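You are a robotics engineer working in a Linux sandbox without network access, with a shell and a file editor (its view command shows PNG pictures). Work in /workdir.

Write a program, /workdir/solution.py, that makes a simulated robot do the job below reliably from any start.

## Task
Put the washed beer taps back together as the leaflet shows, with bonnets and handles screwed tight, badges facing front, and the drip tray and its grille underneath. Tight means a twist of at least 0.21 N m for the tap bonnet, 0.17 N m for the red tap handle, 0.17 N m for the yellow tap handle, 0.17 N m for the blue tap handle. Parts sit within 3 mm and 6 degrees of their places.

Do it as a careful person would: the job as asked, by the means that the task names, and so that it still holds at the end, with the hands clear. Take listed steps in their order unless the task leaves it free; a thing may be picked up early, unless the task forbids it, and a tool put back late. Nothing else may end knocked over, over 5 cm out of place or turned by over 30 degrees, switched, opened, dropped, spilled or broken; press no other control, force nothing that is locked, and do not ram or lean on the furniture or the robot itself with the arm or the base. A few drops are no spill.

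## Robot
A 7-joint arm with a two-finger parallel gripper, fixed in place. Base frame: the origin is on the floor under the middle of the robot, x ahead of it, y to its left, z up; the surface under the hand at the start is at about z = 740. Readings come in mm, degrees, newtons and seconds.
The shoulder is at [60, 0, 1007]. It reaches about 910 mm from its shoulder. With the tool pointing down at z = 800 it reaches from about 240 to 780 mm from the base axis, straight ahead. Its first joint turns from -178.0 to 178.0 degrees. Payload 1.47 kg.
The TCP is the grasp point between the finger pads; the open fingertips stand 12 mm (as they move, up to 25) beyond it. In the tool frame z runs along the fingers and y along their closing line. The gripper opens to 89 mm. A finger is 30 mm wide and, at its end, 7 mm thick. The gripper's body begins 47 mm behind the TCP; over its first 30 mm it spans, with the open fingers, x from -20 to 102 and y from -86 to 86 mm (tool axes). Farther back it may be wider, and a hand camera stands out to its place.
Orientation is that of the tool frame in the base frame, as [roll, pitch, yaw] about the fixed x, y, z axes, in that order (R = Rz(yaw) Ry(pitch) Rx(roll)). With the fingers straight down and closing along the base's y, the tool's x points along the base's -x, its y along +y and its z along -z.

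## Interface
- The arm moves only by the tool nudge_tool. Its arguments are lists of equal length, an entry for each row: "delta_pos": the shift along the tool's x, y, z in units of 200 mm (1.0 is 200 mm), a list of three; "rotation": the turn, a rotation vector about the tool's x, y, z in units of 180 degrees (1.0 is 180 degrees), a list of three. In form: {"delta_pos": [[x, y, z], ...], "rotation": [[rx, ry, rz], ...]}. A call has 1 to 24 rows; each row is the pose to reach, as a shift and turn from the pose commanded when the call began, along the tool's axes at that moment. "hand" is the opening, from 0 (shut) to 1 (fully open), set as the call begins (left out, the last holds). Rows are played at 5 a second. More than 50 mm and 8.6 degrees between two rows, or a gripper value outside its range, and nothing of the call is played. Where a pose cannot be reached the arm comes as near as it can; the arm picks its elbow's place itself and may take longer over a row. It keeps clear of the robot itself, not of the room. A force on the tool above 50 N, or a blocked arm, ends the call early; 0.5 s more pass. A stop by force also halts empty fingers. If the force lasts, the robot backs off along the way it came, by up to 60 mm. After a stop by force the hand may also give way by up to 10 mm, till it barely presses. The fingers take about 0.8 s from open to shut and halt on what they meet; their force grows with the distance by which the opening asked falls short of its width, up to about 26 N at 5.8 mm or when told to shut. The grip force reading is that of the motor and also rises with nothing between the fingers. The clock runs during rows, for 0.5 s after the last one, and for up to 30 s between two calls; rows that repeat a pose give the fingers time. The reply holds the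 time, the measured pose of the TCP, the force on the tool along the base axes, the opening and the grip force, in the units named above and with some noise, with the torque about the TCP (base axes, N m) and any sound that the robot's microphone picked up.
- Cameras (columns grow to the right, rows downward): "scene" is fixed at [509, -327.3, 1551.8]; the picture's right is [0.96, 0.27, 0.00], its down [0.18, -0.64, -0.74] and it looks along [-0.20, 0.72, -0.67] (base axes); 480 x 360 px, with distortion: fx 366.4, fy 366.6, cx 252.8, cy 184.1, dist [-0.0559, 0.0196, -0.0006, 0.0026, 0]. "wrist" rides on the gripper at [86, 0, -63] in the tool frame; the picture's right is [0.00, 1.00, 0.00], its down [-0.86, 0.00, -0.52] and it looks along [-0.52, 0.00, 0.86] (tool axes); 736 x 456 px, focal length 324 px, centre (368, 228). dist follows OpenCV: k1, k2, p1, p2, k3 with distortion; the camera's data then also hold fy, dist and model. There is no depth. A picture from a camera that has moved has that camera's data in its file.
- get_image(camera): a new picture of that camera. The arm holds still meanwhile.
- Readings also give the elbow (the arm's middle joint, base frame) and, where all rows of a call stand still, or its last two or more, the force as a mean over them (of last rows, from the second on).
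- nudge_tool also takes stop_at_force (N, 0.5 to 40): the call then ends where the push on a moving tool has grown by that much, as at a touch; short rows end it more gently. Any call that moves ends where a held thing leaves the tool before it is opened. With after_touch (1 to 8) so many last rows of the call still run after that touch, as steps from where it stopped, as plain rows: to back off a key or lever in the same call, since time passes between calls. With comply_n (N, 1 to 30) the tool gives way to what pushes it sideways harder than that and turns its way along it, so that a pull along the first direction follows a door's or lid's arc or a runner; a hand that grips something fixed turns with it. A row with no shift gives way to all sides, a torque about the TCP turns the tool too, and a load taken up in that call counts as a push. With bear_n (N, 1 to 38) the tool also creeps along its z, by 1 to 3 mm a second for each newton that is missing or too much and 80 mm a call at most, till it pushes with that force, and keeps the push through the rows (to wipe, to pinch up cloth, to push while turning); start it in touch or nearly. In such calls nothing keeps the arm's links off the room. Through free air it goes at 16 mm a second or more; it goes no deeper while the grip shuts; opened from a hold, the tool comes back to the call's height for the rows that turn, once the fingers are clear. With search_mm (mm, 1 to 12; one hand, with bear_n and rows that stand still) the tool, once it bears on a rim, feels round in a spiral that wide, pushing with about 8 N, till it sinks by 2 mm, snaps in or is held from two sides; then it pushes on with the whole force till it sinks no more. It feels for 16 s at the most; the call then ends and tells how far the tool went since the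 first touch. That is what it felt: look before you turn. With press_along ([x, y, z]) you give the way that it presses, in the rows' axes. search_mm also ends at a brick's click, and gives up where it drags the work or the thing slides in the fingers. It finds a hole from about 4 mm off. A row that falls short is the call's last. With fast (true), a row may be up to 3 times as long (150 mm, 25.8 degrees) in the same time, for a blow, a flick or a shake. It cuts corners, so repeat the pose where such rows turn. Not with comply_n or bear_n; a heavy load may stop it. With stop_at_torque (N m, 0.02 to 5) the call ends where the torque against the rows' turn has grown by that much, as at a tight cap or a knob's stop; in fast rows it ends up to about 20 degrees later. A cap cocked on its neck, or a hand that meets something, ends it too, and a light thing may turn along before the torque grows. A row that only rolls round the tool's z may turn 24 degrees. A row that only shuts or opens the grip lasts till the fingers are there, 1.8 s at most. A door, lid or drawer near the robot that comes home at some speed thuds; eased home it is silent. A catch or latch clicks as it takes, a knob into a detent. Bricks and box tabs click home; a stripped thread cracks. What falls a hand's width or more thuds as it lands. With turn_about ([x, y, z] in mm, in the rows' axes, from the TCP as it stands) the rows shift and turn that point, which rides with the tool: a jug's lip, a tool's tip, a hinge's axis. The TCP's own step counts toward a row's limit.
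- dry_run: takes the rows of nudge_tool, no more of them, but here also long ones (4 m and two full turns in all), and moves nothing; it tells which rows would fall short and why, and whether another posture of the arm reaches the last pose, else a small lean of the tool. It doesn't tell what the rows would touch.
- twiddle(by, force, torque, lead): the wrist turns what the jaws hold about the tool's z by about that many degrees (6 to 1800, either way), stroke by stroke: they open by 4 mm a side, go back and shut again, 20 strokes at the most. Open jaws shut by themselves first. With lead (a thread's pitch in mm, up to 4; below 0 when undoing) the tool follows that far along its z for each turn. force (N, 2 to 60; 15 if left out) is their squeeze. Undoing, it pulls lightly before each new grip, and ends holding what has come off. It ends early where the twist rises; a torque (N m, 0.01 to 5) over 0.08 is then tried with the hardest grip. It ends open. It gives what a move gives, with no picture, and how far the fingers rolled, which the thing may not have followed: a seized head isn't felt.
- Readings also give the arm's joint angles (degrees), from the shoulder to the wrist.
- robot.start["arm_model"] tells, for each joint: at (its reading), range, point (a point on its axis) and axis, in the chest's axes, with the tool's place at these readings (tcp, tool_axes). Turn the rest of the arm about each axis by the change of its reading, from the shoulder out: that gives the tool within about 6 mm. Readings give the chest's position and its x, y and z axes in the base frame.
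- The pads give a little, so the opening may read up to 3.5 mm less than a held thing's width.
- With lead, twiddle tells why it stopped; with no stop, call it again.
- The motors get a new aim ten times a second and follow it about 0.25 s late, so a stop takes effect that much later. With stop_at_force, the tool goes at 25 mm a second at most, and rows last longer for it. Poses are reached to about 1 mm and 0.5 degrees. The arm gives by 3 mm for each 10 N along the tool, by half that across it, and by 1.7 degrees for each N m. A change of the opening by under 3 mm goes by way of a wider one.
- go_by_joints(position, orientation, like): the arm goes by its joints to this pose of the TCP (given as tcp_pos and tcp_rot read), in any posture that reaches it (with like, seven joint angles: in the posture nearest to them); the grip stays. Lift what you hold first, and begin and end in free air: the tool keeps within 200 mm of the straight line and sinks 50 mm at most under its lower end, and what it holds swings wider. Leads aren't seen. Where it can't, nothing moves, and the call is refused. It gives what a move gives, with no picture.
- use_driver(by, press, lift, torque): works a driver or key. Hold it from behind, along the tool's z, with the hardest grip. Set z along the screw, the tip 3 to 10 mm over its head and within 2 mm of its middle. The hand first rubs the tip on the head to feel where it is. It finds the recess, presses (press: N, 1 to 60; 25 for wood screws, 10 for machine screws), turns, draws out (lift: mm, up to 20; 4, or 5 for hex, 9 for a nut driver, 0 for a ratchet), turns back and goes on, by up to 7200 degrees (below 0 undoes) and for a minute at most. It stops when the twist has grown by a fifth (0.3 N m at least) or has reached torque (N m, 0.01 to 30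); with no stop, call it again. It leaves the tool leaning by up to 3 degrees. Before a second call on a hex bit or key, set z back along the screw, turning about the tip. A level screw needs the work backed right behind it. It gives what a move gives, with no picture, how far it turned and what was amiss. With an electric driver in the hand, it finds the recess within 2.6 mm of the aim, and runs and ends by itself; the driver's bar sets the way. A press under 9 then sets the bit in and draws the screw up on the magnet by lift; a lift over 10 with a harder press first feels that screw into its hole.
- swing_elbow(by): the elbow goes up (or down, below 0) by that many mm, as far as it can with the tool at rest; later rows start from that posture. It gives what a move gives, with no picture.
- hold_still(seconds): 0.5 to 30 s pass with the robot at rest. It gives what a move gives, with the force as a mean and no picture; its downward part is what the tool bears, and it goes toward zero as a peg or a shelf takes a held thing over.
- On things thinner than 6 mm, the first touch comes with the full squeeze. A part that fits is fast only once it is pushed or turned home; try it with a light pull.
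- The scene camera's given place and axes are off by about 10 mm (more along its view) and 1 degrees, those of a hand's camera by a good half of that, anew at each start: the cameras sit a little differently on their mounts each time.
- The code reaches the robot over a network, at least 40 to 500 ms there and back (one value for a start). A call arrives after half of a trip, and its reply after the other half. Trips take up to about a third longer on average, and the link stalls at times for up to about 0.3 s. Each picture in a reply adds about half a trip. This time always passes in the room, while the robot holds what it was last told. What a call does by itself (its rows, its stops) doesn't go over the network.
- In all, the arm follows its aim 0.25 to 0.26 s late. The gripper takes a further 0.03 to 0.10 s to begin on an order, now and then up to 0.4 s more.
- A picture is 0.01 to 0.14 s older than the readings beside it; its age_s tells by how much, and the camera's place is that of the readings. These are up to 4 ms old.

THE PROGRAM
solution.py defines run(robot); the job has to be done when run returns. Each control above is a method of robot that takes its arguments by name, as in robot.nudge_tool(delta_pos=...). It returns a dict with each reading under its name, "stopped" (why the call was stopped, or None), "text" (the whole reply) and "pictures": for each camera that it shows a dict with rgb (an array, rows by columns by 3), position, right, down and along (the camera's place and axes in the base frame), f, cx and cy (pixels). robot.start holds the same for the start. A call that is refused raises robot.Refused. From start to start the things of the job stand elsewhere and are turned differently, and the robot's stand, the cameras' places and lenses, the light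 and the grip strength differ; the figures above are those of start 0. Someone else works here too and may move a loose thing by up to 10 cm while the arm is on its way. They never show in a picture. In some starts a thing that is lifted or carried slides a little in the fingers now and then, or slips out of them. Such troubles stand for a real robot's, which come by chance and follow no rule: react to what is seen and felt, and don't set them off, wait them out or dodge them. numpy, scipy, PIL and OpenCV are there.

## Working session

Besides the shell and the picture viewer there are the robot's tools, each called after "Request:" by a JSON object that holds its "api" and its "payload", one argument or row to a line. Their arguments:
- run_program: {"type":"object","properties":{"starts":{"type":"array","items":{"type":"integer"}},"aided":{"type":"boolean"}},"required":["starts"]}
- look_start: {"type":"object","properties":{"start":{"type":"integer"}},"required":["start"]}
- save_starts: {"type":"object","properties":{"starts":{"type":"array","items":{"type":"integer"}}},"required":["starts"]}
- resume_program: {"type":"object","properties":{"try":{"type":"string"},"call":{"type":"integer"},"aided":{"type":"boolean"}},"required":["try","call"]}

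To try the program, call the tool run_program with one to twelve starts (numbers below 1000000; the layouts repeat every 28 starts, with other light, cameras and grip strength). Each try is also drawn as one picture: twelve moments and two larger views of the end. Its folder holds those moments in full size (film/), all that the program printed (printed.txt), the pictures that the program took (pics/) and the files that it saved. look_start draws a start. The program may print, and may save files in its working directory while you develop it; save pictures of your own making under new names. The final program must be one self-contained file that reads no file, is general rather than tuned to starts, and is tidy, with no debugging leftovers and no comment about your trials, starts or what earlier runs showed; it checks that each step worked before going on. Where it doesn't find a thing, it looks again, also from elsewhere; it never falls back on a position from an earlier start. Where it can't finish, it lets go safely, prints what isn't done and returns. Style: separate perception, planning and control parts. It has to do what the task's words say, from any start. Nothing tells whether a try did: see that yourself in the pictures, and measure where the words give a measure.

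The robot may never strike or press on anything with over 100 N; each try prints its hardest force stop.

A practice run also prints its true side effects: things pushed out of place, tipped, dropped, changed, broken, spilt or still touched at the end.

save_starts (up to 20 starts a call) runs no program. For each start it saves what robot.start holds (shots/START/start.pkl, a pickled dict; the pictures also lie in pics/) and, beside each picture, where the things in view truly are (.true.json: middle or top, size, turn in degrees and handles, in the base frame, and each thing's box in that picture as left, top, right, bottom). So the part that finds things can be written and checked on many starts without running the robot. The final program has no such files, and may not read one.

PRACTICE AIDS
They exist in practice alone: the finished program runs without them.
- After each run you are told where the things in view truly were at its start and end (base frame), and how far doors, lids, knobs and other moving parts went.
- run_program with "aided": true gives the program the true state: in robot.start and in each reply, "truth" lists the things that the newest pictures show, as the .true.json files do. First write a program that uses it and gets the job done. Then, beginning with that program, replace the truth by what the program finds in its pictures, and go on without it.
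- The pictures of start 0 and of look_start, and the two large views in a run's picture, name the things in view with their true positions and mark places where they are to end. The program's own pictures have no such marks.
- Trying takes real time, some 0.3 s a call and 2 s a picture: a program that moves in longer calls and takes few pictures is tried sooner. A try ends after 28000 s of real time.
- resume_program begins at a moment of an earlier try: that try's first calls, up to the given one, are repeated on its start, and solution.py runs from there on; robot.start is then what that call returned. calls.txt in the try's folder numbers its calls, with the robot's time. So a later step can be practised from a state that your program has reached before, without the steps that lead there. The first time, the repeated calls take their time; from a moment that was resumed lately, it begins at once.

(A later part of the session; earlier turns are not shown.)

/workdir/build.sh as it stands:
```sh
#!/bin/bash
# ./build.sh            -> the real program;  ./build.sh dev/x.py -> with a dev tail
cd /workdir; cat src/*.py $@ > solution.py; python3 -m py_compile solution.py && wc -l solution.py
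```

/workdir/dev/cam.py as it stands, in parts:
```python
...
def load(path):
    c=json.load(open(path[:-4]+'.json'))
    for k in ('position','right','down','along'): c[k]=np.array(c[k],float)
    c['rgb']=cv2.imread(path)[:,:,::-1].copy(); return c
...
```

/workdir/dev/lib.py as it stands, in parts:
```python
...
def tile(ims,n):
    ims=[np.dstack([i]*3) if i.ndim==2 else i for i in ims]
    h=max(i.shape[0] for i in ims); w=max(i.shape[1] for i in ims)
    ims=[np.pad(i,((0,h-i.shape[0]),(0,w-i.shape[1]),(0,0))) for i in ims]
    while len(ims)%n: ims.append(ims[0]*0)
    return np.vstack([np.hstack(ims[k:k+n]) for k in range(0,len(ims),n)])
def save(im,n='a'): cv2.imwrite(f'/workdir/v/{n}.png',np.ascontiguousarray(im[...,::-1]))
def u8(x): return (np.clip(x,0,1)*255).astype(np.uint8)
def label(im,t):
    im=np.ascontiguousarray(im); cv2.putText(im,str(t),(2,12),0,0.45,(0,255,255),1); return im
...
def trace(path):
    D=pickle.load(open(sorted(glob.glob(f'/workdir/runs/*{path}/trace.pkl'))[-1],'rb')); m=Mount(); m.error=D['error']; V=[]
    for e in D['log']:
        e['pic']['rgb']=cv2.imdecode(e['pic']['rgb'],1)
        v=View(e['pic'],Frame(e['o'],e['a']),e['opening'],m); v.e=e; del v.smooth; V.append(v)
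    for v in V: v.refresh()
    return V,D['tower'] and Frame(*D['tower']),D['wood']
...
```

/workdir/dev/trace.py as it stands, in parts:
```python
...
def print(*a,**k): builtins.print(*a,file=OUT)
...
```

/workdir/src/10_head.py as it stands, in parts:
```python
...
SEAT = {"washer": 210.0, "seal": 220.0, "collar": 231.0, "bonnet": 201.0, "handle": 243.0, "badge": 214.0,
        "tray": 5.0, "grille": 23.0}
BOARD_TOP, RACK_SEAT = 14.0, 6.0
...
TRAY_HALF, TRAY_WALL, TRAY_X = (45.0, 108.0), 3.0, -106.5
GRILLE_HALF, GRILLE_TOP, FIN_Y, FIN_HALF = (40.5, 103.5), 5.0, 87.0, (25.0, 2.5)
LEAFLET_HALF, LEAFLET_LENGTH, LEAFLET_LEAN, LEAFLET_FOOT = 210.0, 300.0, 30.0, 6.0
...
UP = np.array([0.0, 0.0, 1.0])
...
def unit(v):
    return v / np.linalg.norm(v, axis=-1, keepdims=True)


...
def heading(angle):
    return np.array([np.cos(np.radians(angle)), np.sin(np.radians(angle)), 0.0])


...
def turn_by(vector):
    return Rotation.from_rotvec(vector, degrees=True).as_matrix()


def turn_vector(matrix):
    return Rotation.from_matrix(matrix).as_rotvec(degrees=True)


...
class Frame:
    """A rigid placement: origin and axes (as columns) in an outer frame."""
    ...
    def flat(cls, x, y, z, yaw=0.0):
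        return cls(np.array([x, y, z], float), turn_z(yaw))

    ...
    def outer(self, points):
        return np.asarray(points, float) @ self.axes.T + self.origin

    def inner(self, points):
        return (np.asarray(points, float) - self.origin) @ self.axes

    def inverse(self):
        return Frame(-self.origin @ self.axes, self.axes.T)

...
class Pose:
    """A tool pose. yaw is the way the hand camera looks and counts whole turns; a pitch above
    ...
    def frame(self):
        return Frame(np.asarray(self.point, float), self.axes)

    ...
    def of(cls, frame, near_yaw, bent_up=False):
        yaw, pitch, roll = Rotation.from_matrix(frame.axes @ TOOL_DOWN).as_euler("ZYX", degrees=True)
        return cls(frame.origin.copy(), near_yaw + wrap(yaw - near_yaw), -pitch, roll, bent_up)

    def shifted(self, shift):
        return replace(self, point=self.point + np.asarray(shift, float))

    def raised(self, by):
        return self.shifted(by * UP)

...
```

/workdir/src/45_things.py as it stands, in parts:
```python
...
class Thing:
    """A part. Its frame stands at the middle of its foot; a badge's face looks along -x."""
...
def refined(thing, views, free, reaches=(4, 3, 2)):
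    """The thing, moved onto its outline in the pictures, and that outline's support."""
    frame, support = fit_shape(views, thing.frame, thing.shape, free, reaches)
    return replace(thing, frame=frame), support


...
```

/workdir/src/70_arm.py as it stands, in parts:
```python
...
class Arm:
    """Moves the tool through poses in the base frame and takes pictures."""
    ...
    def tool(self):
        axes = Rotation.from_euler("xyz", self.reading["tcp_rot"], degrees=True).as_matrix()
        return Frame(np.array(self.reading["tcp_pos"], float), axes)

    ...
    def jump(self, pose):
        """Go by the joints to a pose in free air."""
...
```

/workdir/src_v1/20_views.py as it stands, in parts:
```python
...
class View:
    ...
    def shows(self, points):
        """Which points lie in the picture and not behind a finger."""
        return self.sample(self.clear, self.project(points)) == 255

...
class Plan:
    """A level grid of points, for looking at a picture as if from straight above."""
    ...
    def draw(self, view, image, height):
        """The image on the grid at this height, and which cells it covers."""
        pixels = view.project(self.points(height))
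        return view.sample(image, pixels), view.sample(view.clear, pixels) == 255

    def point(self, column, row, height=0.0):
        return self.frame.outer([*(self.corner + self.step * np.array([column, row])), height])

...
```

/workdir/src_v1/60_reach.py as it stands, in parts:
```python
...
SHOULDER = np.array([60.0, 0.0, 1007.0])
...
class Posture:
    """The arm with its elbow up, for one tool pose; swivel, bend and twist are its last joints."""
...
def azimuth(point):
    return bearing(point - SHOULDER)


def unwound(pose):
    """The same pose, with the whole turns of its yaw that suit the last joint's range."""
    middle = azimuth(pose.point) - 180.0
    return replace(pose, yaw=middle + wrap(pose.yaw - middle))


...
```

View /workdir/v/a.png

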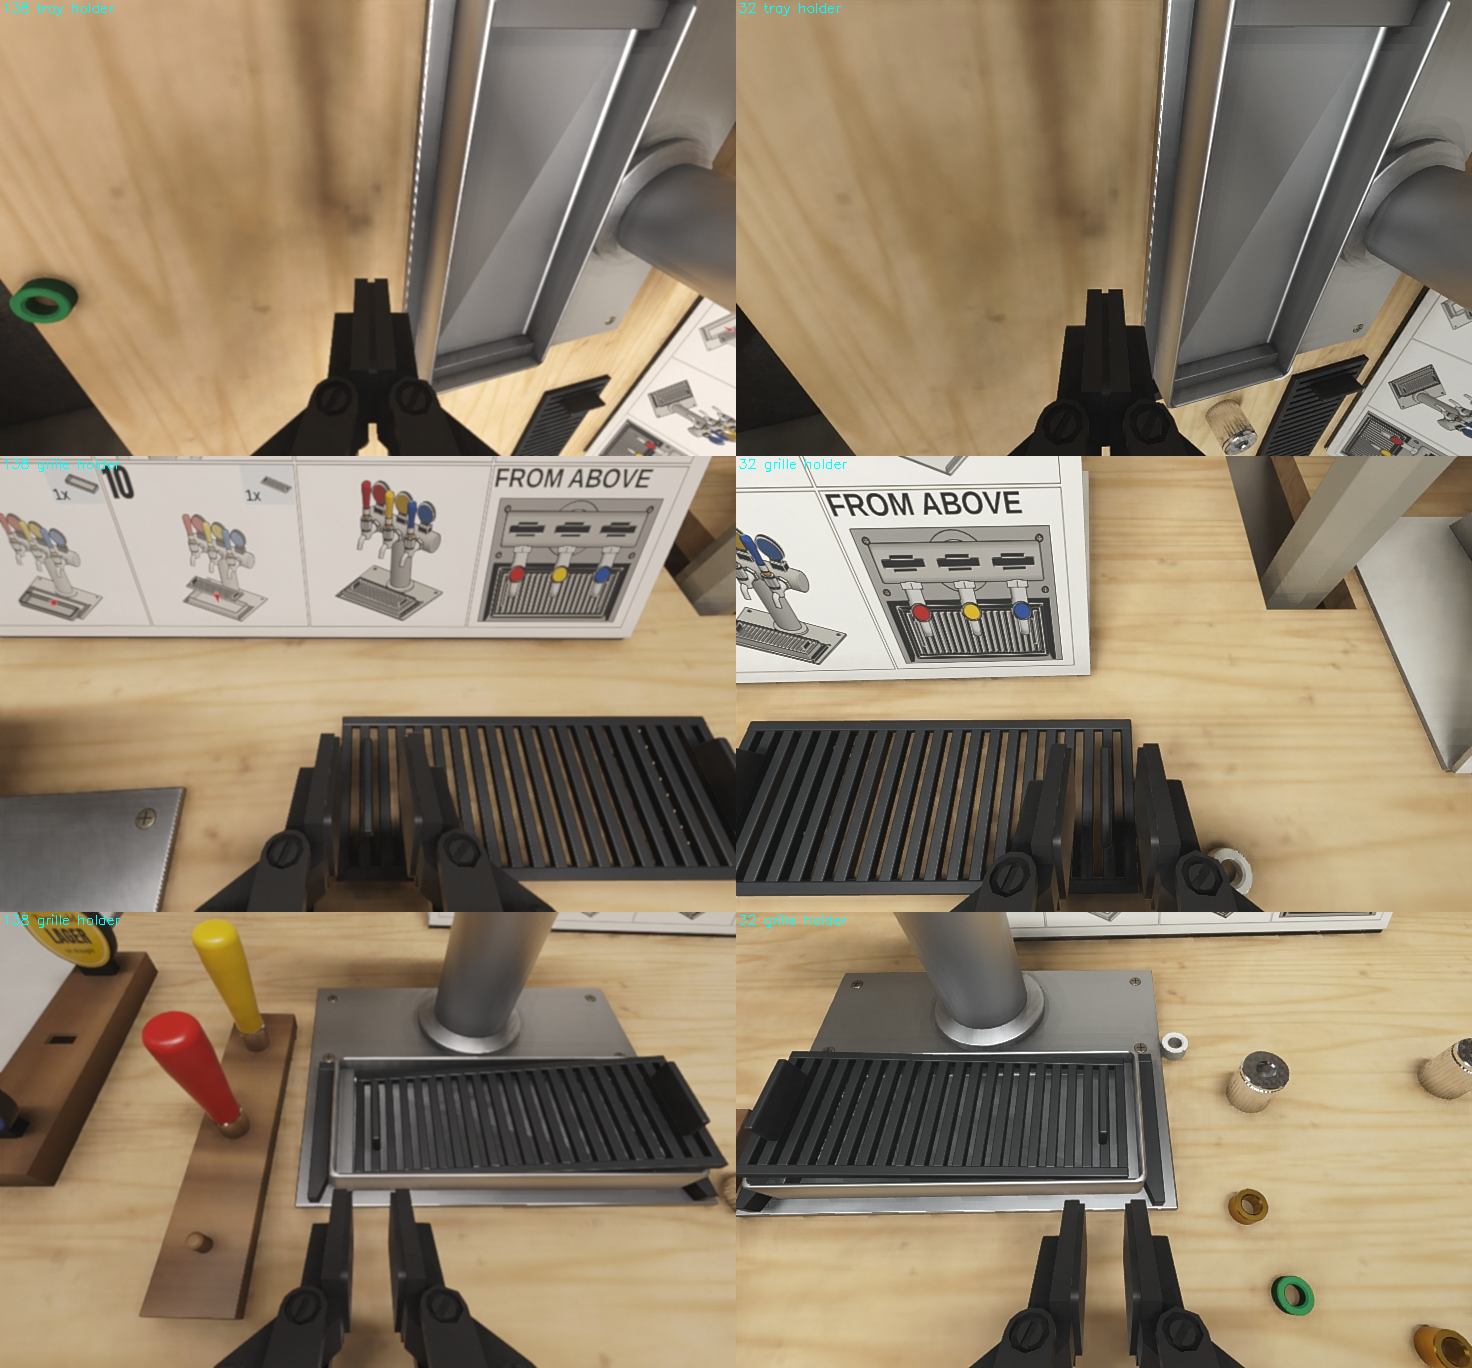

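```bash
cd /workdir; python3 - <<'E'
import sys; sys.path.insert(0,'dev')
from lib import *
V,T,w=trace('025_start32')
g=Thing('grille',Frame.flat(652,-103,740,0))
sv=V[-18:]
ims=[]
cand=[(k,v) for k,v in enumerate(V) if v.shows(g.frame.outer([[0,87,10],[0,-87,10]])).any()]
print([k for k,v in cand])
g,s=refined(g,[v for k,v in cand if k<12],'xyc'); print(g.frame.origin,g.frame.yaw,s)
for k,v in cand:
    if np.linalg.norm(v.eye-g.frame.origin)>480: continue
    for h in (22,):
        P=Plan(g.frame@Frame.flat(0,0,0,-90),(-125,125),(-55,55),0.25)
        im,_=P.draw(v,v.rgb,h); im=u8((im/255.)**0.5)
        for y in (-103.5,-87,87,103.5):
            c=int((y+125)*4); im[::6,c]=(255,0,0)
        ims.append(label(im,f"{k} h{h} eye {g.frame.inner(v.eye).round()}"))
save(tile(ims[:6],2))
E
```

```text
[0, 1, 2, 3, 4, 5, 6, 7, 8, 10, 12, 13, 15, 16, 17, 19, 21, 22, 23, 25, 26, 27]
[ 651.68 -103.35  740.  ] -0.016648560036007207 0.9168956043956044
```

View /workdir/v/a.png

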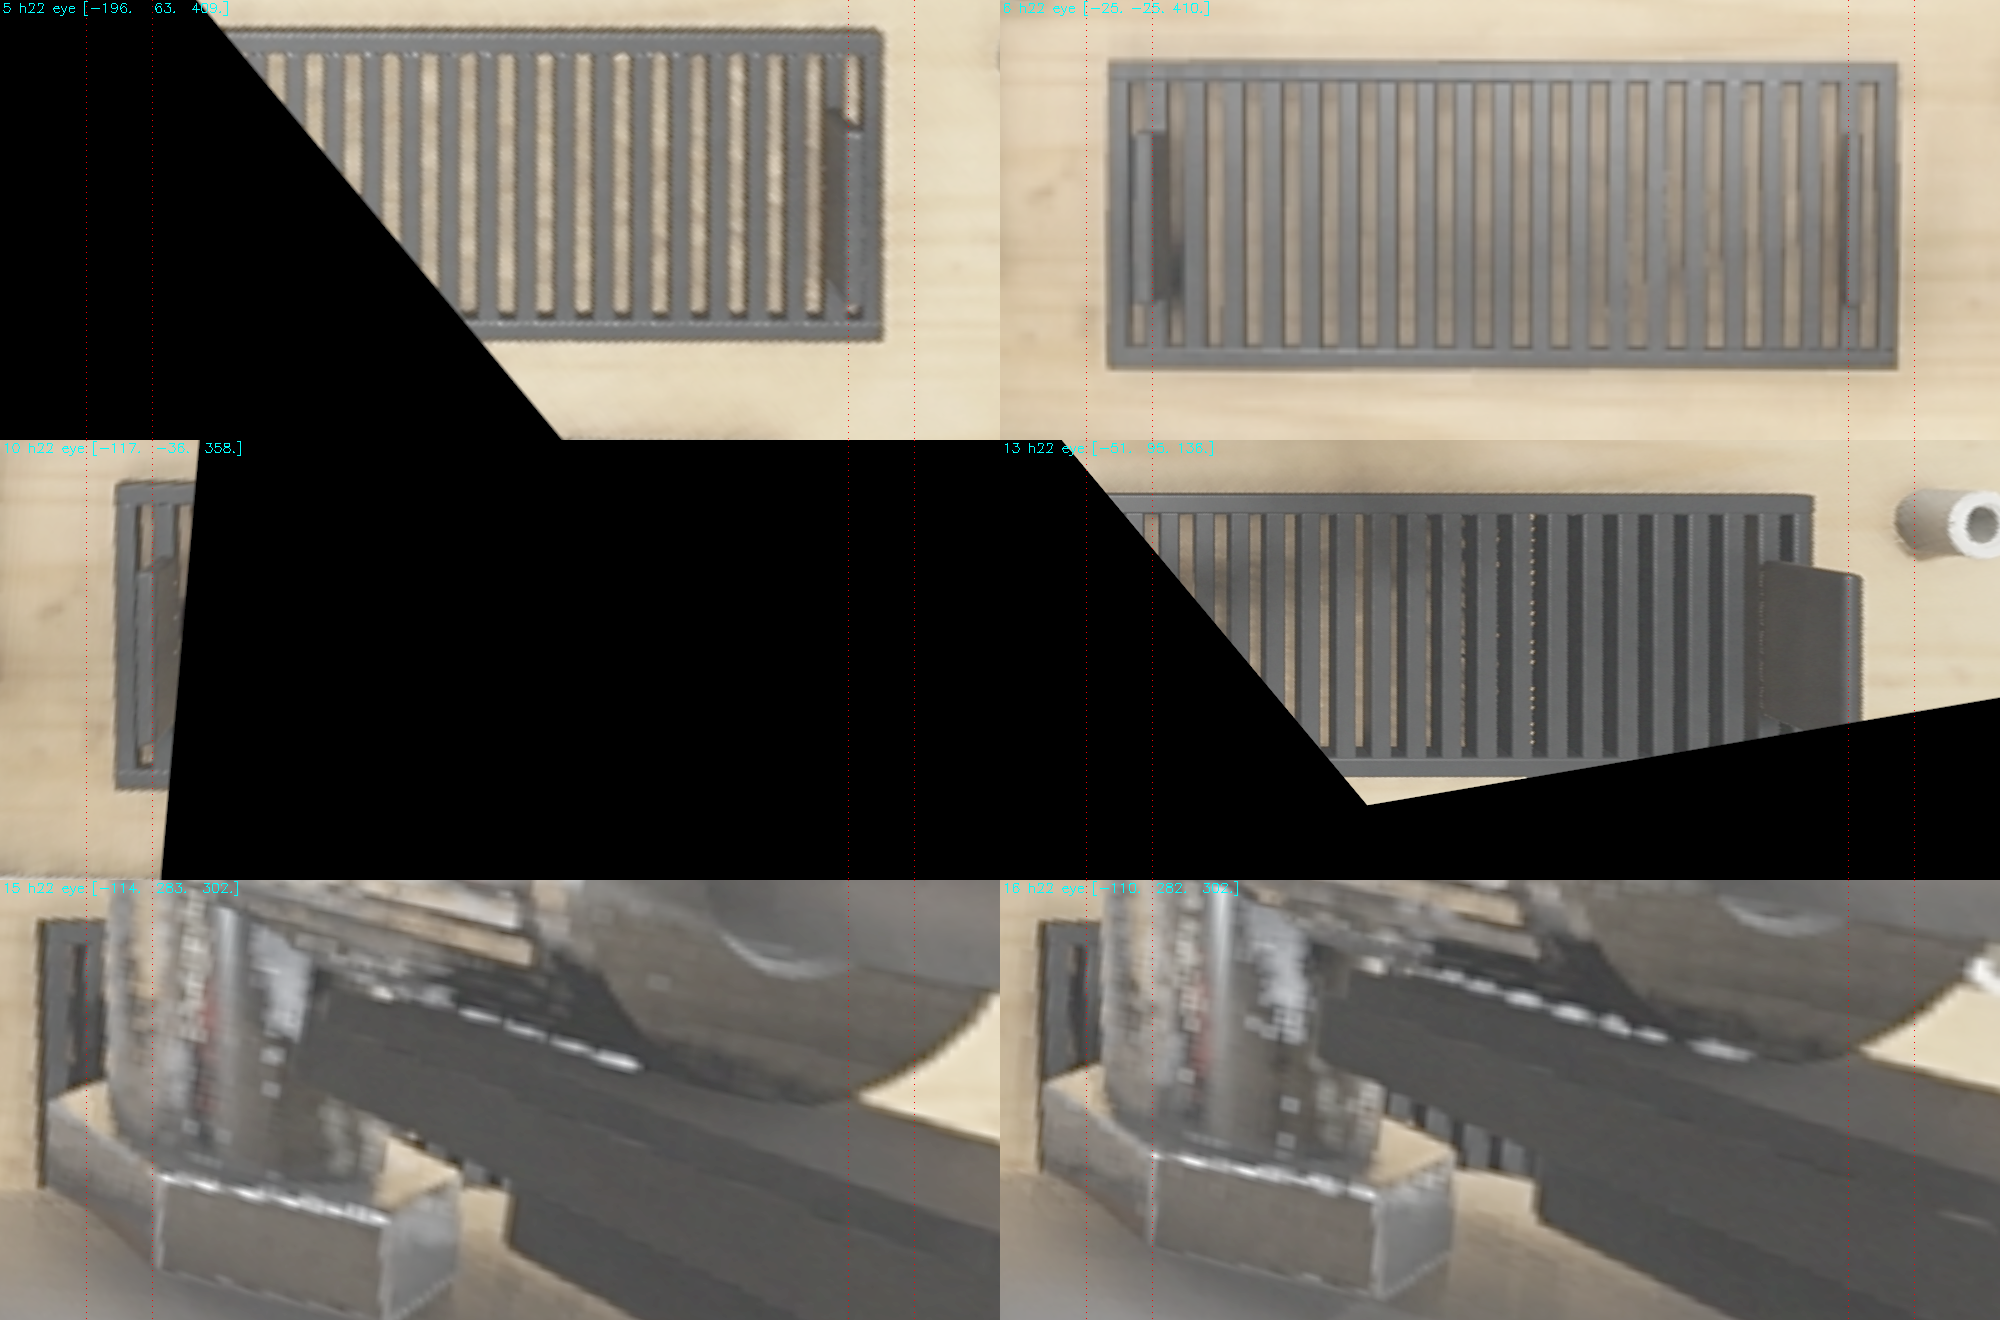

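```bash
cd /workdir; python3 - <<'E'
import sys; sys.path.insert(0,'dev')
from lib import *
V,T,w=trace('025_start32')
g=Thing('tray',Frame.flat(383,160,740,2))
g,s=refined(g,V[2:12],'xyc'); print(g.frame.origin,g.frame.yaw,s)
ims=[]
for k in range(1,12):
    v=V[k]; e=g.frame.inner(v.eye)
    if v.shows(g.frame.outer([[0,100,10],[0,-100,10]])).all() and np.hypot(*e[:2])<200:
        P=Plan(g.frame@Frame.flat(0,0,0,-90),(-120,120),(-52,52),0.25)
        im,_=P.draw(v,v.rgb,14); im=im.copy()
        for y in (-105,-95,95,105):
            c=int((y+120)*4); im[::6,c]=(255,0,0)
        ims.append(label(im,f"{k} eye {e.round()}"))
save(tile(ims[:2],1))
V,T,w=trace('025_start12'); print(T.origin,T.yaw)
for v in V[-3:]:
    p=Pose.of(v.tool,0,True); q=Posture.of(unwound(p)); print(v.e['q'],p.point,p.yaw,p.pitch,q.neck,q.wrist,q.stretch)
E
grep -n "body" -m3 runs/025_start12/log.txt | cut -c1-250; tail -4 runs/025_start12/calls.txt | cut -c1-300
```

```text
[382.32 160.34 740.  ] 1.894605094303475 0.5183150183150184
67:      SOUND 454s out of reach, approached as far as the arm can: row 16 (row 16: the arm would meet the robot's body; short by 19.0 mm and 1.0 degrees)
70:      SOUND 461s out of reach, approached as far as the arm can: row 1 (row 1: the arm would meet the robot's body; short by 24.0 mm and 0.0 degrees)
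201 454.6 s get_image
202 456.3 s nudge_tool
203 460.8 s nudge_tool
204 460.9 s get_imageTraceback (most recent call last):
  File "<stdin>", line 15, in <module>
  File "/workdir/dev/lib.py", line 12, in tile
    h=max(i.shape[0] for i in ims); w=max(i.shape[1] for i in ims)
ValueError: max() iterable argument is empty
```

View /workdir/v/a.png

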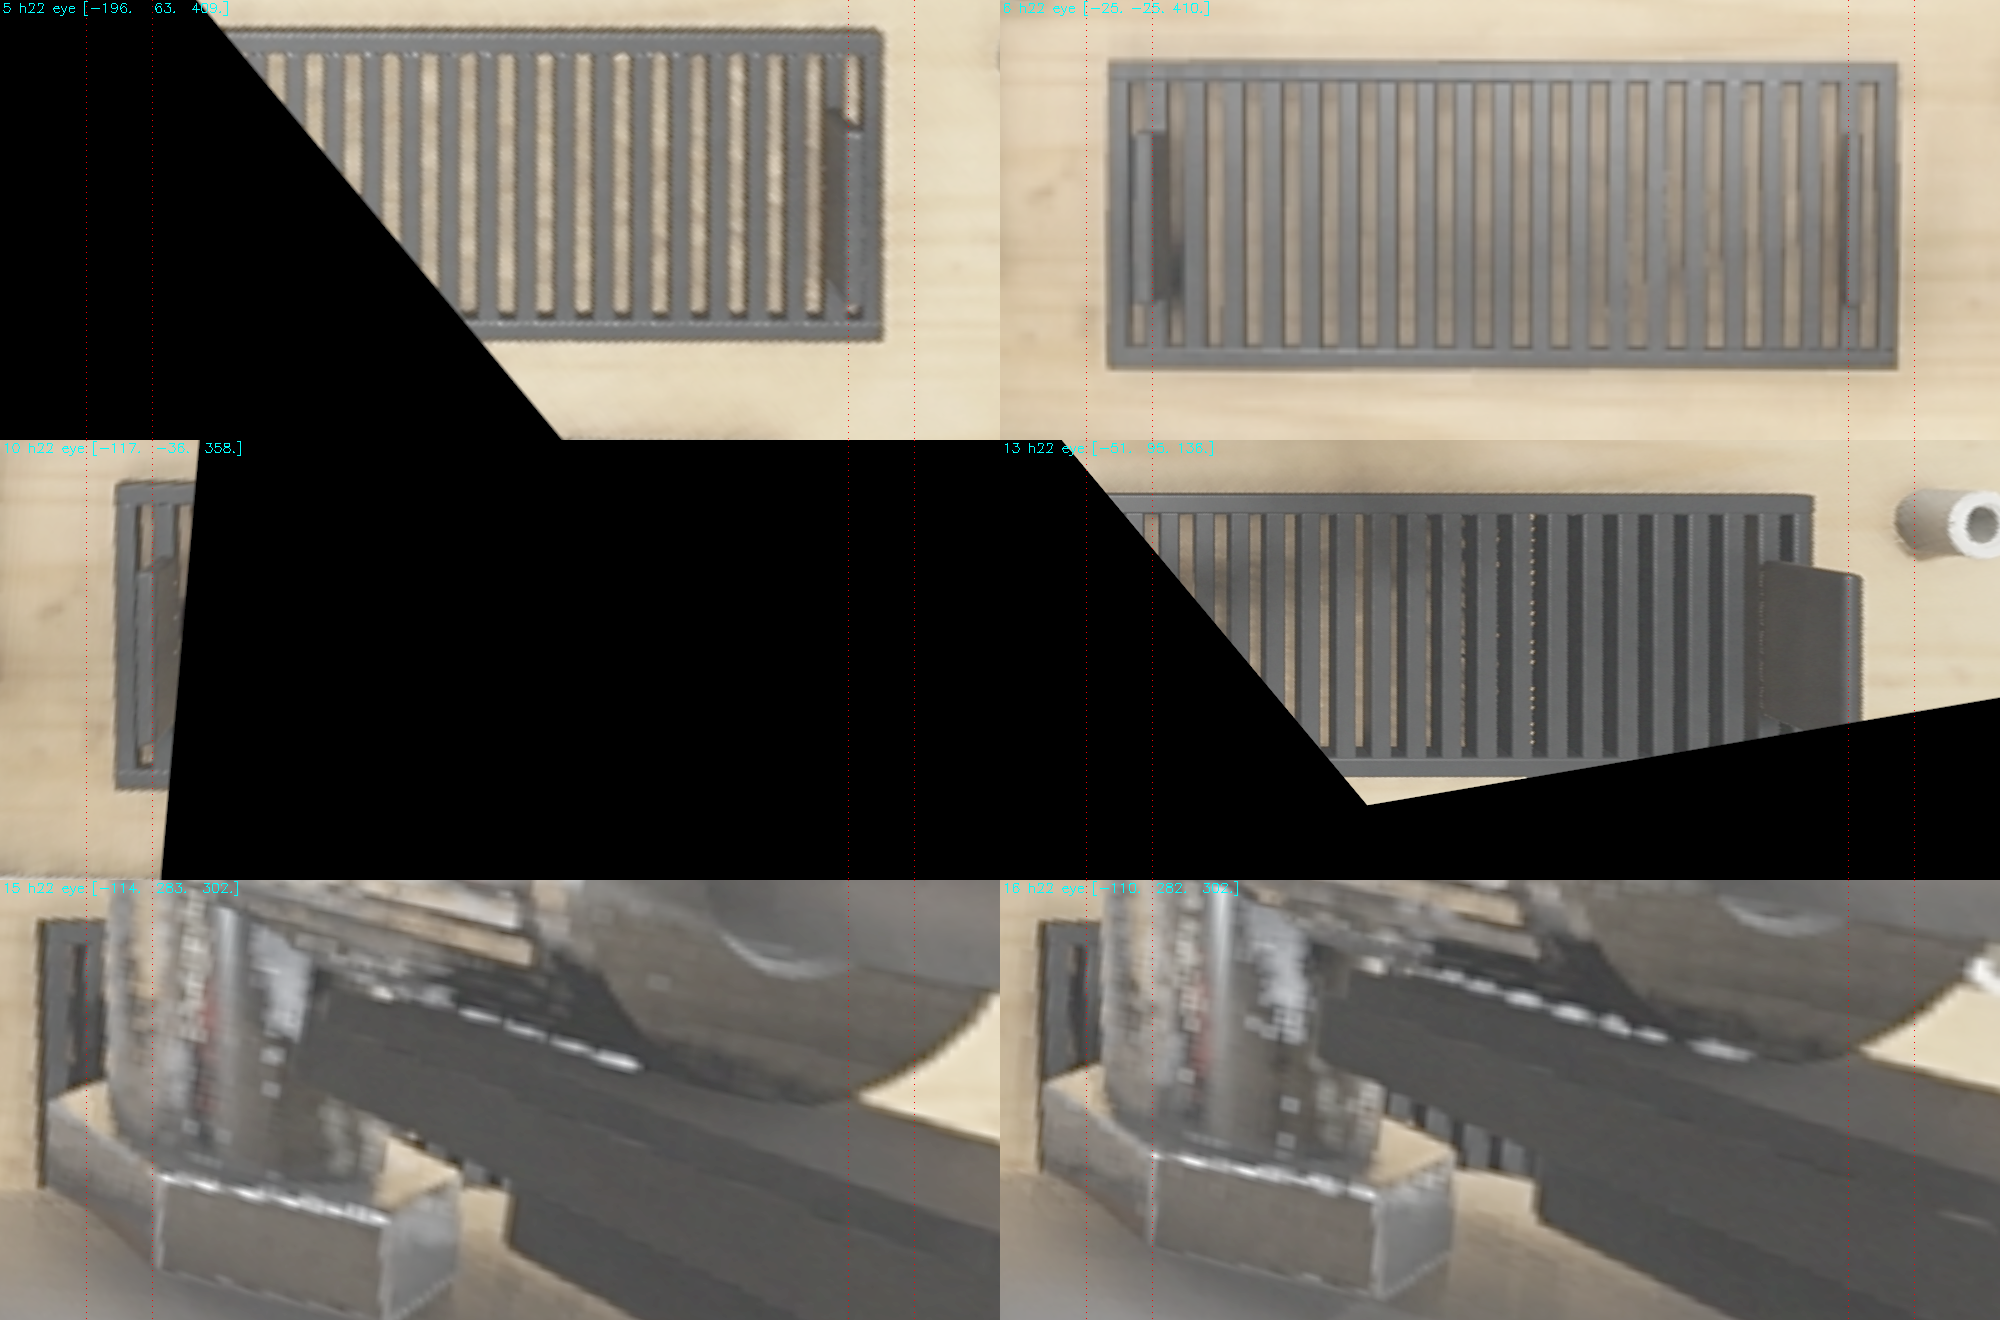

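View /workdir/runs/025_start12/film.png

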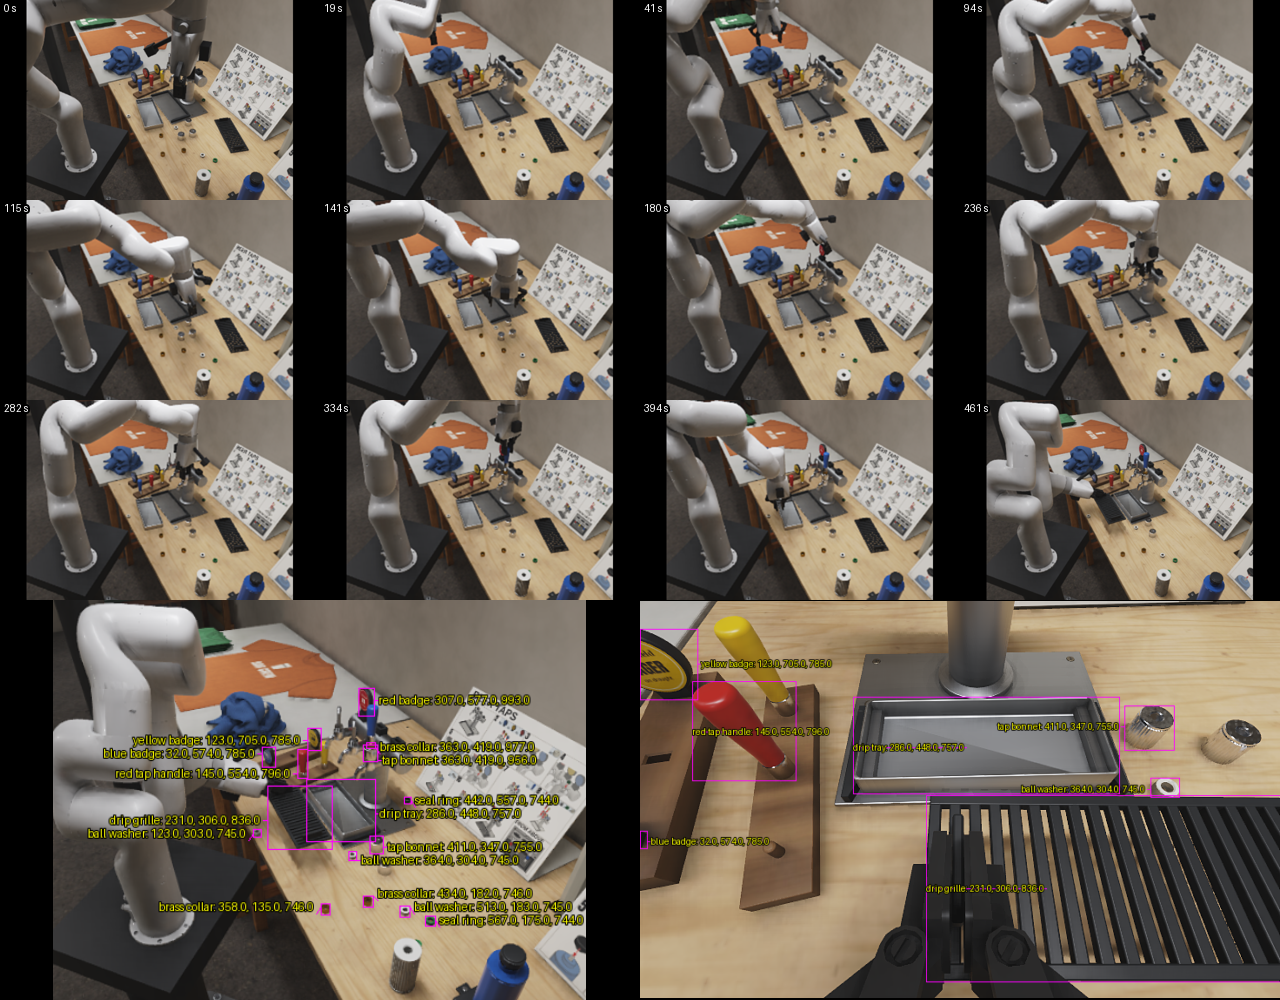

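```bash
cd /workdir; python3 - <<'E'
import sys; sys.path.insert(0,'dev')
from lib import *
V,T,w=trace('025_start12'); print(T.origin,T.yaw)
for v in V[-3:]:
    p=Pose.of(v.tool,0,True); q=Posture.of(unwound(p)); print(v.e['q'],p.point,round(p.yaw),round(p.pitch),q.neck,q.wrist,round(q.stretch))
v=V[-1]
g=Thing('tray',T@Frame.flat(-106.5,0,5)); g,s=refined(g,[v],'xyc'); print(T.inner(g.frame.origin),s)
P=Plan(g.frame@Frame.flat(0,0,0,-90),(-120,120),(-52,52),0.25)
im,_=P.draw(v,v.rgb,14); im=im.copy()
for y in (-105,-100,-95,95,100,105):
    c=int((y+120)*4); im[::6,c]=(255,0,0)
save(im)
E
```

```text
[360.56 523.36 739.29] 44.99710610754541
[42.3, 45.8, 7.9, 120.7, 26.1, -49.5, -13.0] [548.4 413.1 803. ] -151 -60 [360.5  310.78 926.03] [323.44 299.5  860.64] 425
[78.3, 37.1, 30.1, 160.8, 61.1, -82.2, 3.9] [156.  357.7 821.4] -138 -60 [ -0.28 211.58 944.42] [-14.05 172.44 880.75] 226
[99.4, 21.4, 14.1, 164.0, 68.4, -66.4, 2.9] [156.  357.7 856.5] -137 -60 [  0.02 211.89 980.27] [-22.73 180.47 914.92] 219
[-105.29   -0.1     5.  ] 0.9833333333333333
```

View /workdir/v/a.png

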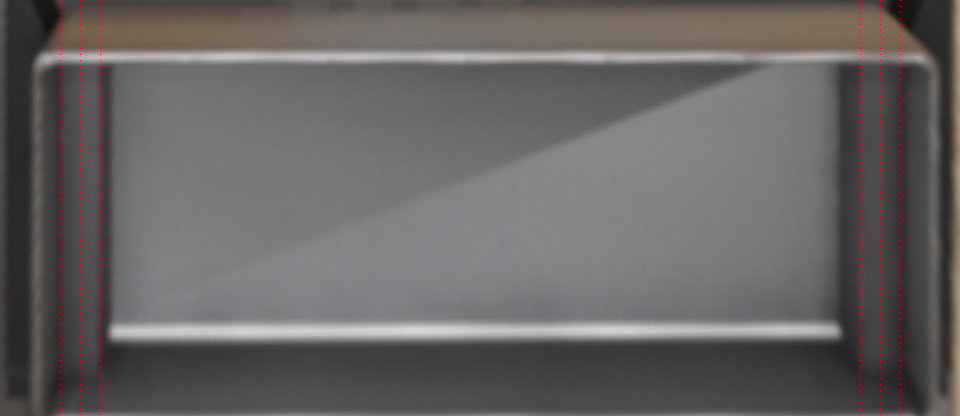

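```bash
cd /workdir; tail -8 runs/025_start138/log.txt | cut -c1-220; tail -7 runs/025_start32/log.txt | cut -c1-220; python3 - <<'E'
import sys; sys.path.insert(0,'dev')
from lib import *
for s in (138,32):
    V,T,w=trace(f'025_start{s}')
    for v in V[-2:]: print(v.tool.origin,Pose.of(v.tool,0),v.e['q'])
V,T,w=trace(f'025_start12')
for v in V[-2:]: print(v.tool.origin,[t for t in v.e['truth'] if 'grille' in t['name']], v.e['held'])
E
```

```text
grille holder cpu 47
   [33] 393s true up [[0.2772848110870427, 0.31088524312170307, -0.4820513364525141], [-0.022715188913025486, 0.4108852431217116, 0.11794866354750866], [0.4772848110869745, 0.31088524312170307, -0.08205133645242313]] F [
   [34] 401s shift [-0.2 -1.   0. ] turn [ 0.   0.  -0.1] F [-0.3, -0.4, 0.0] Tz -0.02 w 22.7 0.0 
   [34] 404s miss [0.1 0.1 0.8] F [0.6, 0.4, 2.0] Tz 0.02 w 22.7 0.0 
   [34] 408s holds [  33.3 -313.7   11. ] axis [0. 0. 1.] yaw -183 pitch -60 q [  2  49 -12 113 -10 -42  13] F [0.3, -0.1, -0.3] Tz -0.01 w 5.2 20.2 
   [34] 417s grille rests at -3.2 off [-0.3 -1.  -3.2] F [0.1, 0.7, 1.1] Tz 0.07 w 5.7 20.2 in row 7: the force on the tool 
   [35] 422s inspect grille [-0.4  1.1  0. ] [ 0.  0. -0.] support 0.57 F [0.3, -0.5, 0.4] Tz 0.0 w 13.9 0.1 
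   [35] 422s END F [0.3, -0.5, 0.4] Tz 0.0 w 13.9 0.1 
   [26] 308s true up [[0.12799570725201193, 0.7280000087507261, 0.8444799425019482], [-0.7720042927479653, 0.1280000087507318, 1.0444799425017663], [-0.6720042927479426, 0.22800000875072612, 0.7444799425018118]] F [0.1, 
   [27] 314s shift [-0.5  0.8  0. ] turn [0.  0.  0.1] F [0.0, -0.6, 0.0] Tz -0.03 w 22.9 0.0 
   [27] 317s miss [ 1.8 -1.   0.2] F [-0.3, 0.4, 0.5] Tz 0.02 w 22.9 0.0 
   [27] 320s holds [  26.5 -267.6   11. ] axis [0. 0. 1.] yaw -180 pitch -55 q [-20  41 -14 124 -43 -48  21] F [0.5, -0.2, -0.2] Tz -0.01 w 4.7 18.7 
   [27] 327s grille rests at -3.3 off [ 1.5 -0.5 -3.3] F [-0.1, -0.8, 1.1] Tz -0.01 w 5.8 18.6 in row 6: the force on the tool 
   [28] 331s inspect grille [-0.8 -1.4  0. ] [0.  0.  0.9] support 0.61 F [-0.2, 0.1, 1.0] Tz 0.02 w 14.2 0.0 
   [28] 331s END F [-0.2, 0.1, 1.0] Tz 0.02 w 14.2 0.0 
[743.7 -58.7 801.3] Pose(point=array([743.7, -58.7, 801.3]), yaw=np.float64(177.39999999999998), pitch=np.float64(-60.200000000000024), roll=np.float64(0.30000000000000676), bent_up=False) [2.3, 49.7, -11.8, 112.7, -9.7, -43.0, 13.6]
[519.  249.6 821.5] Pose(point=array([519. , 249.6, 821.5]), yaw=np.float64(-179.9), pitch=np.float64(-60.00000000000001), roll=np.float64(0.1000000000000065), bent_up=False) [50.5, 36.5, 0.7, 137.2, 54.3, -56.6, -6.3]
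[ 636.2 -191.9  803.2] Pose(point=array([ 636.2, -191.9,  803.2]), yaw=np.float64(-180.0), pitch=np.float64(-55.50000000000001), roll=np.float64(0.2000000000000003), bent_up=False) [-19.6, 42.0, -14.3, 123.7, -41.8, -48.7, 20.9]
[423.7  79.3 823.9] Pose(point=array([423.7,  79.3, 823.9]), yaw=np.float64(179.39999999999998), pitch=np.float64(-55.30000000000002), roll=np.float64(0.09999999999999377), bent_up=False) [23.8, 24.6, 6.6, 173.3, 27.9, -72.2, 6.9]
[156.  357.7 821.4] [{'name': 'drip grille', 'centre': [231.0, 305.0, 800.0], 'size': [207.0, 81.0, 22.0], 'yaw': -47.0, 'tilt': 0, 'foot_top_z': [788.0, 812.0]}] ('grille', array([-18.17,  87.  ,  32.74]), array([[ 0.5 ,  0.  ,  0.87],
       [ 0.  , -1.  ,  0.  ],
       [ 0.87,  0.  , -0.5 ]]))
[156.  357.7 856.5] [{'name': 'drip grille', 'centre': [231.0, 306.0, 836.0], 'size': [207.0, 81.0, 22.0], 'yaw': -47.0, 'tilt': 0, 'foot_top_z': [824.0, 847.0]}] ('grille', array([-18.17,  87.  ,  32.74]), array([[ 0.5 ,  0.  ,  0.87],
       [ 0.  , -1.  ,  0.  ],
       [ 0.87,  0.  , -0.5 ]]))
```

```bash
cd /workdir
sed -i 's/"tray": 5.0, "grille": 23.0}/"tray": 5.0, "grille": 19.0}/; s/(40.5, 103.5), 5.0, 87.0, (25.0, 2.5)/(40.5, 103.5), 5.0, 88.5, (22.0, 2.5)/' src/10_head.py
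cat > dev/x5.py <<'E'
def run(robot):
    import re
    arm=Arm(robot); out=open('log.txt','w')
    def probe(tag):
        start=arm.aim
        for dz in (0,-100,-200,-280):
            poses=[start.raised(dz)]+[start.raised(dz).shifted(-10*k*heading(azimuth(start.point))) for k in range(1,24)]
            rows=[start.frame.inverse()@p.frame for p in poses]
            r=robot.dry_run(delta_pos=[(q.origin/200).tolist() for q in rows],rotation=[(turn_vector(q.axes)/180).tolist() for q in rows])
            m=re.search(r'row (\d+)',r['text']); k=int(m.group(1))-1 if m else 23
            P=Posture.of(poses[k]); print(tag,dz,k,'tcp',poses[k].point.round(),'wrist',P.wrist.round(),'r0',round(np.hypot(*P.wrist[:2])),'rs',round(np.hypot(*(P.wrist-SHOULDER)[:2])),'st',round(P.stretch),r['text'][:130].replace('\n',' '),file=out)
    for az in (70,35,0,-30):
        arm.jump(unwound(Pose(SHOULDER*[1,1,0]+heading(az)*500+1085*UP,az-180,-60.0,0,True))); probe(f'up{az}')
    arm.jump(unwound(Pose(SHOULDER*[1,1,0]+heading(35)*520+1085*UP,35-180,-78.0,0,True))); probe('up35/78')
    for az in (70,0):
        arm.jump(unwound(Pose(SHOULDER*[1,1,0]+heading(az)*380+1085*UP,az-180,0.0))); probe(f'down{az}')
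    arm.jump(unwound(Pose(SHOULDER*[1,1,0]+heading(35)*500+1085*UP,35-180,-50.0))); probe('down35/50')
    out.close()
def note(*a): pass
E
./build.sh dev/x5.py
```

```text
1921 solution.py
```

Request:
{"api": "run_program", "payload": {
  "starts": [12]
}}

```text
start 12: the program ran to its end; ended at 84 s after 72 calls; force stops 0; side effects: none; picture: runs/026_start12/film.png
truly, at the start (base frame, mm): ball washer middle [364.0, 304.0, 745.0], turned 135.0 degrees; seal ring middle [551.0, 110.0, 744.0], turned 7.0 degrees; brass collar middle [434.0, 182.0, 746.0], turned -141.0 degrees; red badge middle [78.0, 639.0, 785.0], turned -35.0 degrees; ball washer middle [123.0, 303.0, 745.0], turned 137.0 degrees; seal ring middle [442.0, 557.0, 744.0], turned -100.0 degrees; brass collar middle [317.0, 232.0, 746.0], turned -176.0 degrees; yellow badge middle [123.0, 705.0, 785.0], turned -35.0 degrees; ball washer middle [513.0, 183.0, 745.0], turned 29.0 degrees; seal ring middle [567.0, 175.0, 744.0], turned -5.0 degrees; brass collar middle [358.0, 135.0, 746.0], turned -23.0 degrees; blue badge middle [32.0, 574.0, 785.0], turned -35.0 degrees; drip tray middle [208.0, 354.0, 752.0], turned -54.0 degrees; drip grille middle [607.0, 346.0, 751.0], turned -61.0 degrees; tap bonnet middle [411.0, 347.0, 755.0], turned 130.0 degrees; red tap handle middle [145.0, 554.0, 796.0], turned 147.0 degrees
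truly, at the end (base frame, mm): ball washer middle [364.0, 304.0, 745.0], turned 135.0 degrees; brass collar middle [434.0, 182.0, 746.0], turned -141.0 degrees; red badge middle [78.0, 639.0, 785.0], turned -35.0 degrees; ball washer middle [123.0, 303.0, 745.0], turned 137.0 degrees; seal ring middle [442.0, 557.0, 744.0], turned -100.0 degrees; brass collar middle [317.0, 232.0, 746.0], turned -176.0 degrees; yellow badge middle [123.0, 705.0, 785.0], turned -35.0 degrees; ball washer middle [513.0, 183.0, 745.0], turned 29.0 degrees; seal ring middle [567.0, 175.0, 744.0], turned -5.0 degrees; brass collar middle [358.0, 135.0, 746.0], turned -23.0 degrees; blue badge middle [32.0, 574.0, 785.0], turned -35.0 degrees; drip tray middle [208.0, 354.0, 752.0], turned -54.0 degrees; drip grille middle [607.0, 346.0, 751.0], turned -61.0 degrees; tap bonnet middle [411.0, 347.0, 755.0], turned 130.0 degrees; red tap handle middle [145.0, 554.0, 796.0], turned 147.0 degrees; tap bonnet middle [403.0, 249.0, 755.0], turned 150.0 degrees
```

```bash
cd /workdir; cut -c1-200 runs/026_start12/log.txt | sed -E 's/ +/ /g; s/Dry run[^:]*: //'
```

```text
up70 0 23 tcp [ 152. 254. 1085.] wrist [ 92. 88. 1275.] r0 127 rs 93 st 284 every row is in reach
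up70 -100 23 tcp [152. 254. 985.] wrist [ 92. 88. 1175.] r0 127 rs 94 st 192 every row is in reach
up70 -200 17 tcp [173. 310. 885.] wrist [ 86. 73. 943.] r0 113 rs 77 st 100 would fall short: row 18, 19, 20, 21, 22, 23, 24 (row 18: the arm would meet the robot's body; short by 4.0 mm and 0.0 degr
up70 -280 14 tcp [183. 338. 805.] wrist [ 97. 101. 863.] r0 140 rs 108 st 180 would fall short: row 15, 16, 17, 18, 19, 20, 21, 22, 23, 24 (row 15: joint 5 at its end (1 is at the shoulder); short by 
up35 0 23 tcp [ 281. 155. 1085.] wrist [ 137. 54. 1275.] r0 147 rs 93 st 284 every row is in reach
up35 -100 23 tcp [281. 155. 985.] wrist [ 137. 54. 1175.] r0 147 rs 94 st 192 every row is in reach
up35 -200 17 tcp [330. 189. 885.] wrist [123. 44. 943.] r0 131 rs 77 st 100 would fall short: row 18, 19, 20, 21, 22, 23, 24 (row 18: joint 4, 6 at its end (1 is at the shoulder); short by 6.0 mm and
up35 -280 15 tcp [347. 201. 805.] wrist [140. 56. 863.] r0 151 rs 98 st 174 would fall short: row 16, 17, 18, 19, 20, 21, 22, 23, 24 (row 16: the arm would meet the robot's body; short by 7.0 mm and 
up0 0 23 tcp [ 330. 0. 1085.] wrist [ 153. 0. 1275.] r0 153 rs 93 st 284 every row is in reach
up0 -100 23 tcp [330. 0. 985.] wrist [ 154. 0. 1175.] r0 154 rs 94 st 192 every row is in reach
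up0 -200 18 tcp [380. 0. 885.] wrist [127. -0. 943.] r0 127 rs 67 st 93 would fall short: row 19, 20, 21, 22, 23, 24 (row 19: the arm would meet the robot's body; short by 13.0 mm and 0.0 degrees; 
up0 -280 14 tcp [420. 0. 805.] wrist [168. -0. 863.] r0 168 rs 108 st 180 would fall short: row 15, 16, 17, 18, 19, 20, 21, 22, 23, 24 (row 15: joint 5 at its end (1 is at the shoulder); short by 1
up-30 0 23 tcp [ 294. -135. 1085.] wrist [ 141. -47. 1275.] r0 148 rs 93 st 284 every row is in reach
up-30 -100 23 tcp [ 294. -135. 985.] wrist [ 141. -47. 1175.] r0 149 rs 94 st 192 every row is in reach
up-30 -200 14 tcp [ 372. -180. 885.] wrist [154. -54. 943.] r0 163 rs 108 st 126 would fall short: row 15, 19, 20, 21, 22, 23, 24 (row 15: the arm would meet the robot's body; short by 8.0 mm and 0.0
up-30 -280 16 tcp [ 354. -170. 805.] wrist [136. -44. 863.] r0 143 rs 88 st 169 would fall short: row 17, 20, 21, 22, 23, 24 (row 17: joint 6 at its end (1 is at the shoulder); short by 11.0 mm and 0
up35/78 0 23 tcp [ 298. 166. 1085.] wrist [ 112. 36. 1211.] r0 118 rs 63 st 213 every row is in reach
up35/78 -100 17 tcp [347. 201. 985.] wrist [135. 53. 962.] r0 145 rs 92 st 102 would fall short: row 18, 19, 20, 21, 22, 23, 24 (row 18: joint 4, 6 at its end (1 is at the shoulder); short by 10.0 mm
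up35/78 -200 19 tcp [330. 189. 885.] wrist [119. 42. 862.] r0 126 rs 72 st 162 would fall short: row 20, 21, 22, 23, 24 (row 20: joint 4, 6 at its end (1 is at the shoulder); short by 10.0 mm and 0.0
up35/78 -280 18 tcp [339. 195. 805.] wrist [128. 47. 782.] r0 136 rs 82 st 240 would fall short: row 19, 20, 21, 22, 23, 24 (row 19: the arm would meet the robot's body; short by 7.0 mm and 0.0 degre
down70 0 23 tcp [ 111. 141. 1085.] wrist [ 85. 70. 1332.] r0 110 rs 74 st 333 every row is in reach
down70 -100 23 tcp [111. 141. 985.] wrist [ 85. 70. 1232.] r0 110 rs 74 st 237 every row is in reach
down70 -200 23 tcp [111. 141. 885.] wrist [ 85. 70. 1132.] r0 110 rs 74 st 145 every row is in reach
down70 -280 23 tcp [111. 141. 805.] wrist [ 85. 70. 1052.] r0 110 rs 74 st 87 would fall short: row 24 (row 24: joint 2, 4 at its end (1 is at the shoulder); short by 12.0 mm and 0.0 degrees; anoth
down0 0 23 tcp [ 210. 0. 1085.] wrist [ 134. 0. 1332.] r0 134 rs 74 st 333 every row is in reach
down0 -100 23 tcp [210. 0. 985.] wrist [ 134. 0. 1232.] r0 134 rs 74 st 237 every row is in reach
down0 -200 23 tcp [210. 0. 885.] wrist [ 134. 0. 1132.] r0 134 rs 74 st 145 every row is in reach
down0 -280 23 tcp [210. 0. 805.] wrist [ 134. 0. 1052.] r0 134 rs 74 st 87 would fall short: row 24 (row 24: joint 2, 4 at its end (1 is at the shoulder); short by 11.0 mm and 0.0 degrees; anothe
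down35/50 0 23 tcp [ 281. 155. 1085.] wrist [ 86. 18. 1186.] r0 88 rs 32 st 181 every row is in reach
down35/50 -100 23 tcp [281. 155. 985.] wrist [ 86. 18. 1086.] r0 88 rs 32 st 85 every row is in reach
down35/50 -200 18 tcp [322. 184. 885.] wrist [118. 40. 997.] r0 125 rs 71 st 71 would fall short: row 19, 20, 21, 22, 23, 24 (row 19: the arm would meet the robot's body; short by 11.0 mm and 0.0 deg
down35/50 -280 21 tcp [298. 166. 805.] wrist [ 182. 86. 1022.] r0 202 rs 149 st 150 would fall short: row 22, 23, 24 (row 22: the arm would meet the robot's body; short by 5.0 mm and 0.0 degrees; no
```

```bash
cd /workdir; cat >> dev/lib.py <<'E'
def fk(start,q):
    M=pickle.load(open(f'/workdir/shots/{start}/start.pkl','rb')); A=M['arm_model']; J=A['joints'] if 'joints' in A else A
    T=Frame(np.array(M['chest position'],float),np.array(M['chest axes'],float).T); pts=[]
    for j,a in zip(J,q):
        p=np.array(j['point'],float); R=turn_by(unit(np.array(j['axis'],float))*(a-j['at'])); pts.append(T.outer(p))
        T=T@Frame(p-R@p,R)
    return np.array(pts+[T.outer(A['tcp'])])
E
python3 - <<'E'
import sys; sys.path.insert(0,'dev')
from lib import *
M=pickle.load(open(f'/workdir/shots/12/start.pkl','rb')); print(str(M['arm_model'])[:200])
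print(fk(12,[78.3, 37.1, 30.1, 160.8, 61.1, -82.2, 3.9]).round())
print(fk(12,[99.4, 21.4, 14.1, 164.0, 68.4, -66.4, 2.9]).round())
E
```

```text
{'at': [78.4, -27.6, -50.54, 99.18, -21.21, 98.51, -152.01], 'range': [[-175.0, 175.0], [-116.0, 118.0], [-175.0, 175.0], [-3.0, 181.0], [-175.0, 175.0], [-95.0, 178.0], [-175.0, 175.0]], 'point': [[6Traceback (most recent call last):
  File "<stdin>", line 4, in <module>
  File "/workdir/dev/lib.py", line 88, in fk
    p=np.array(j['point'],float); R=turn_by(unit(np.array(j['axis'],float))*(a-j['at'])); pts.append(T.outer(p))
               ~^^^^^^^^^
TypeError: string indices must be integers, not 'str'
```

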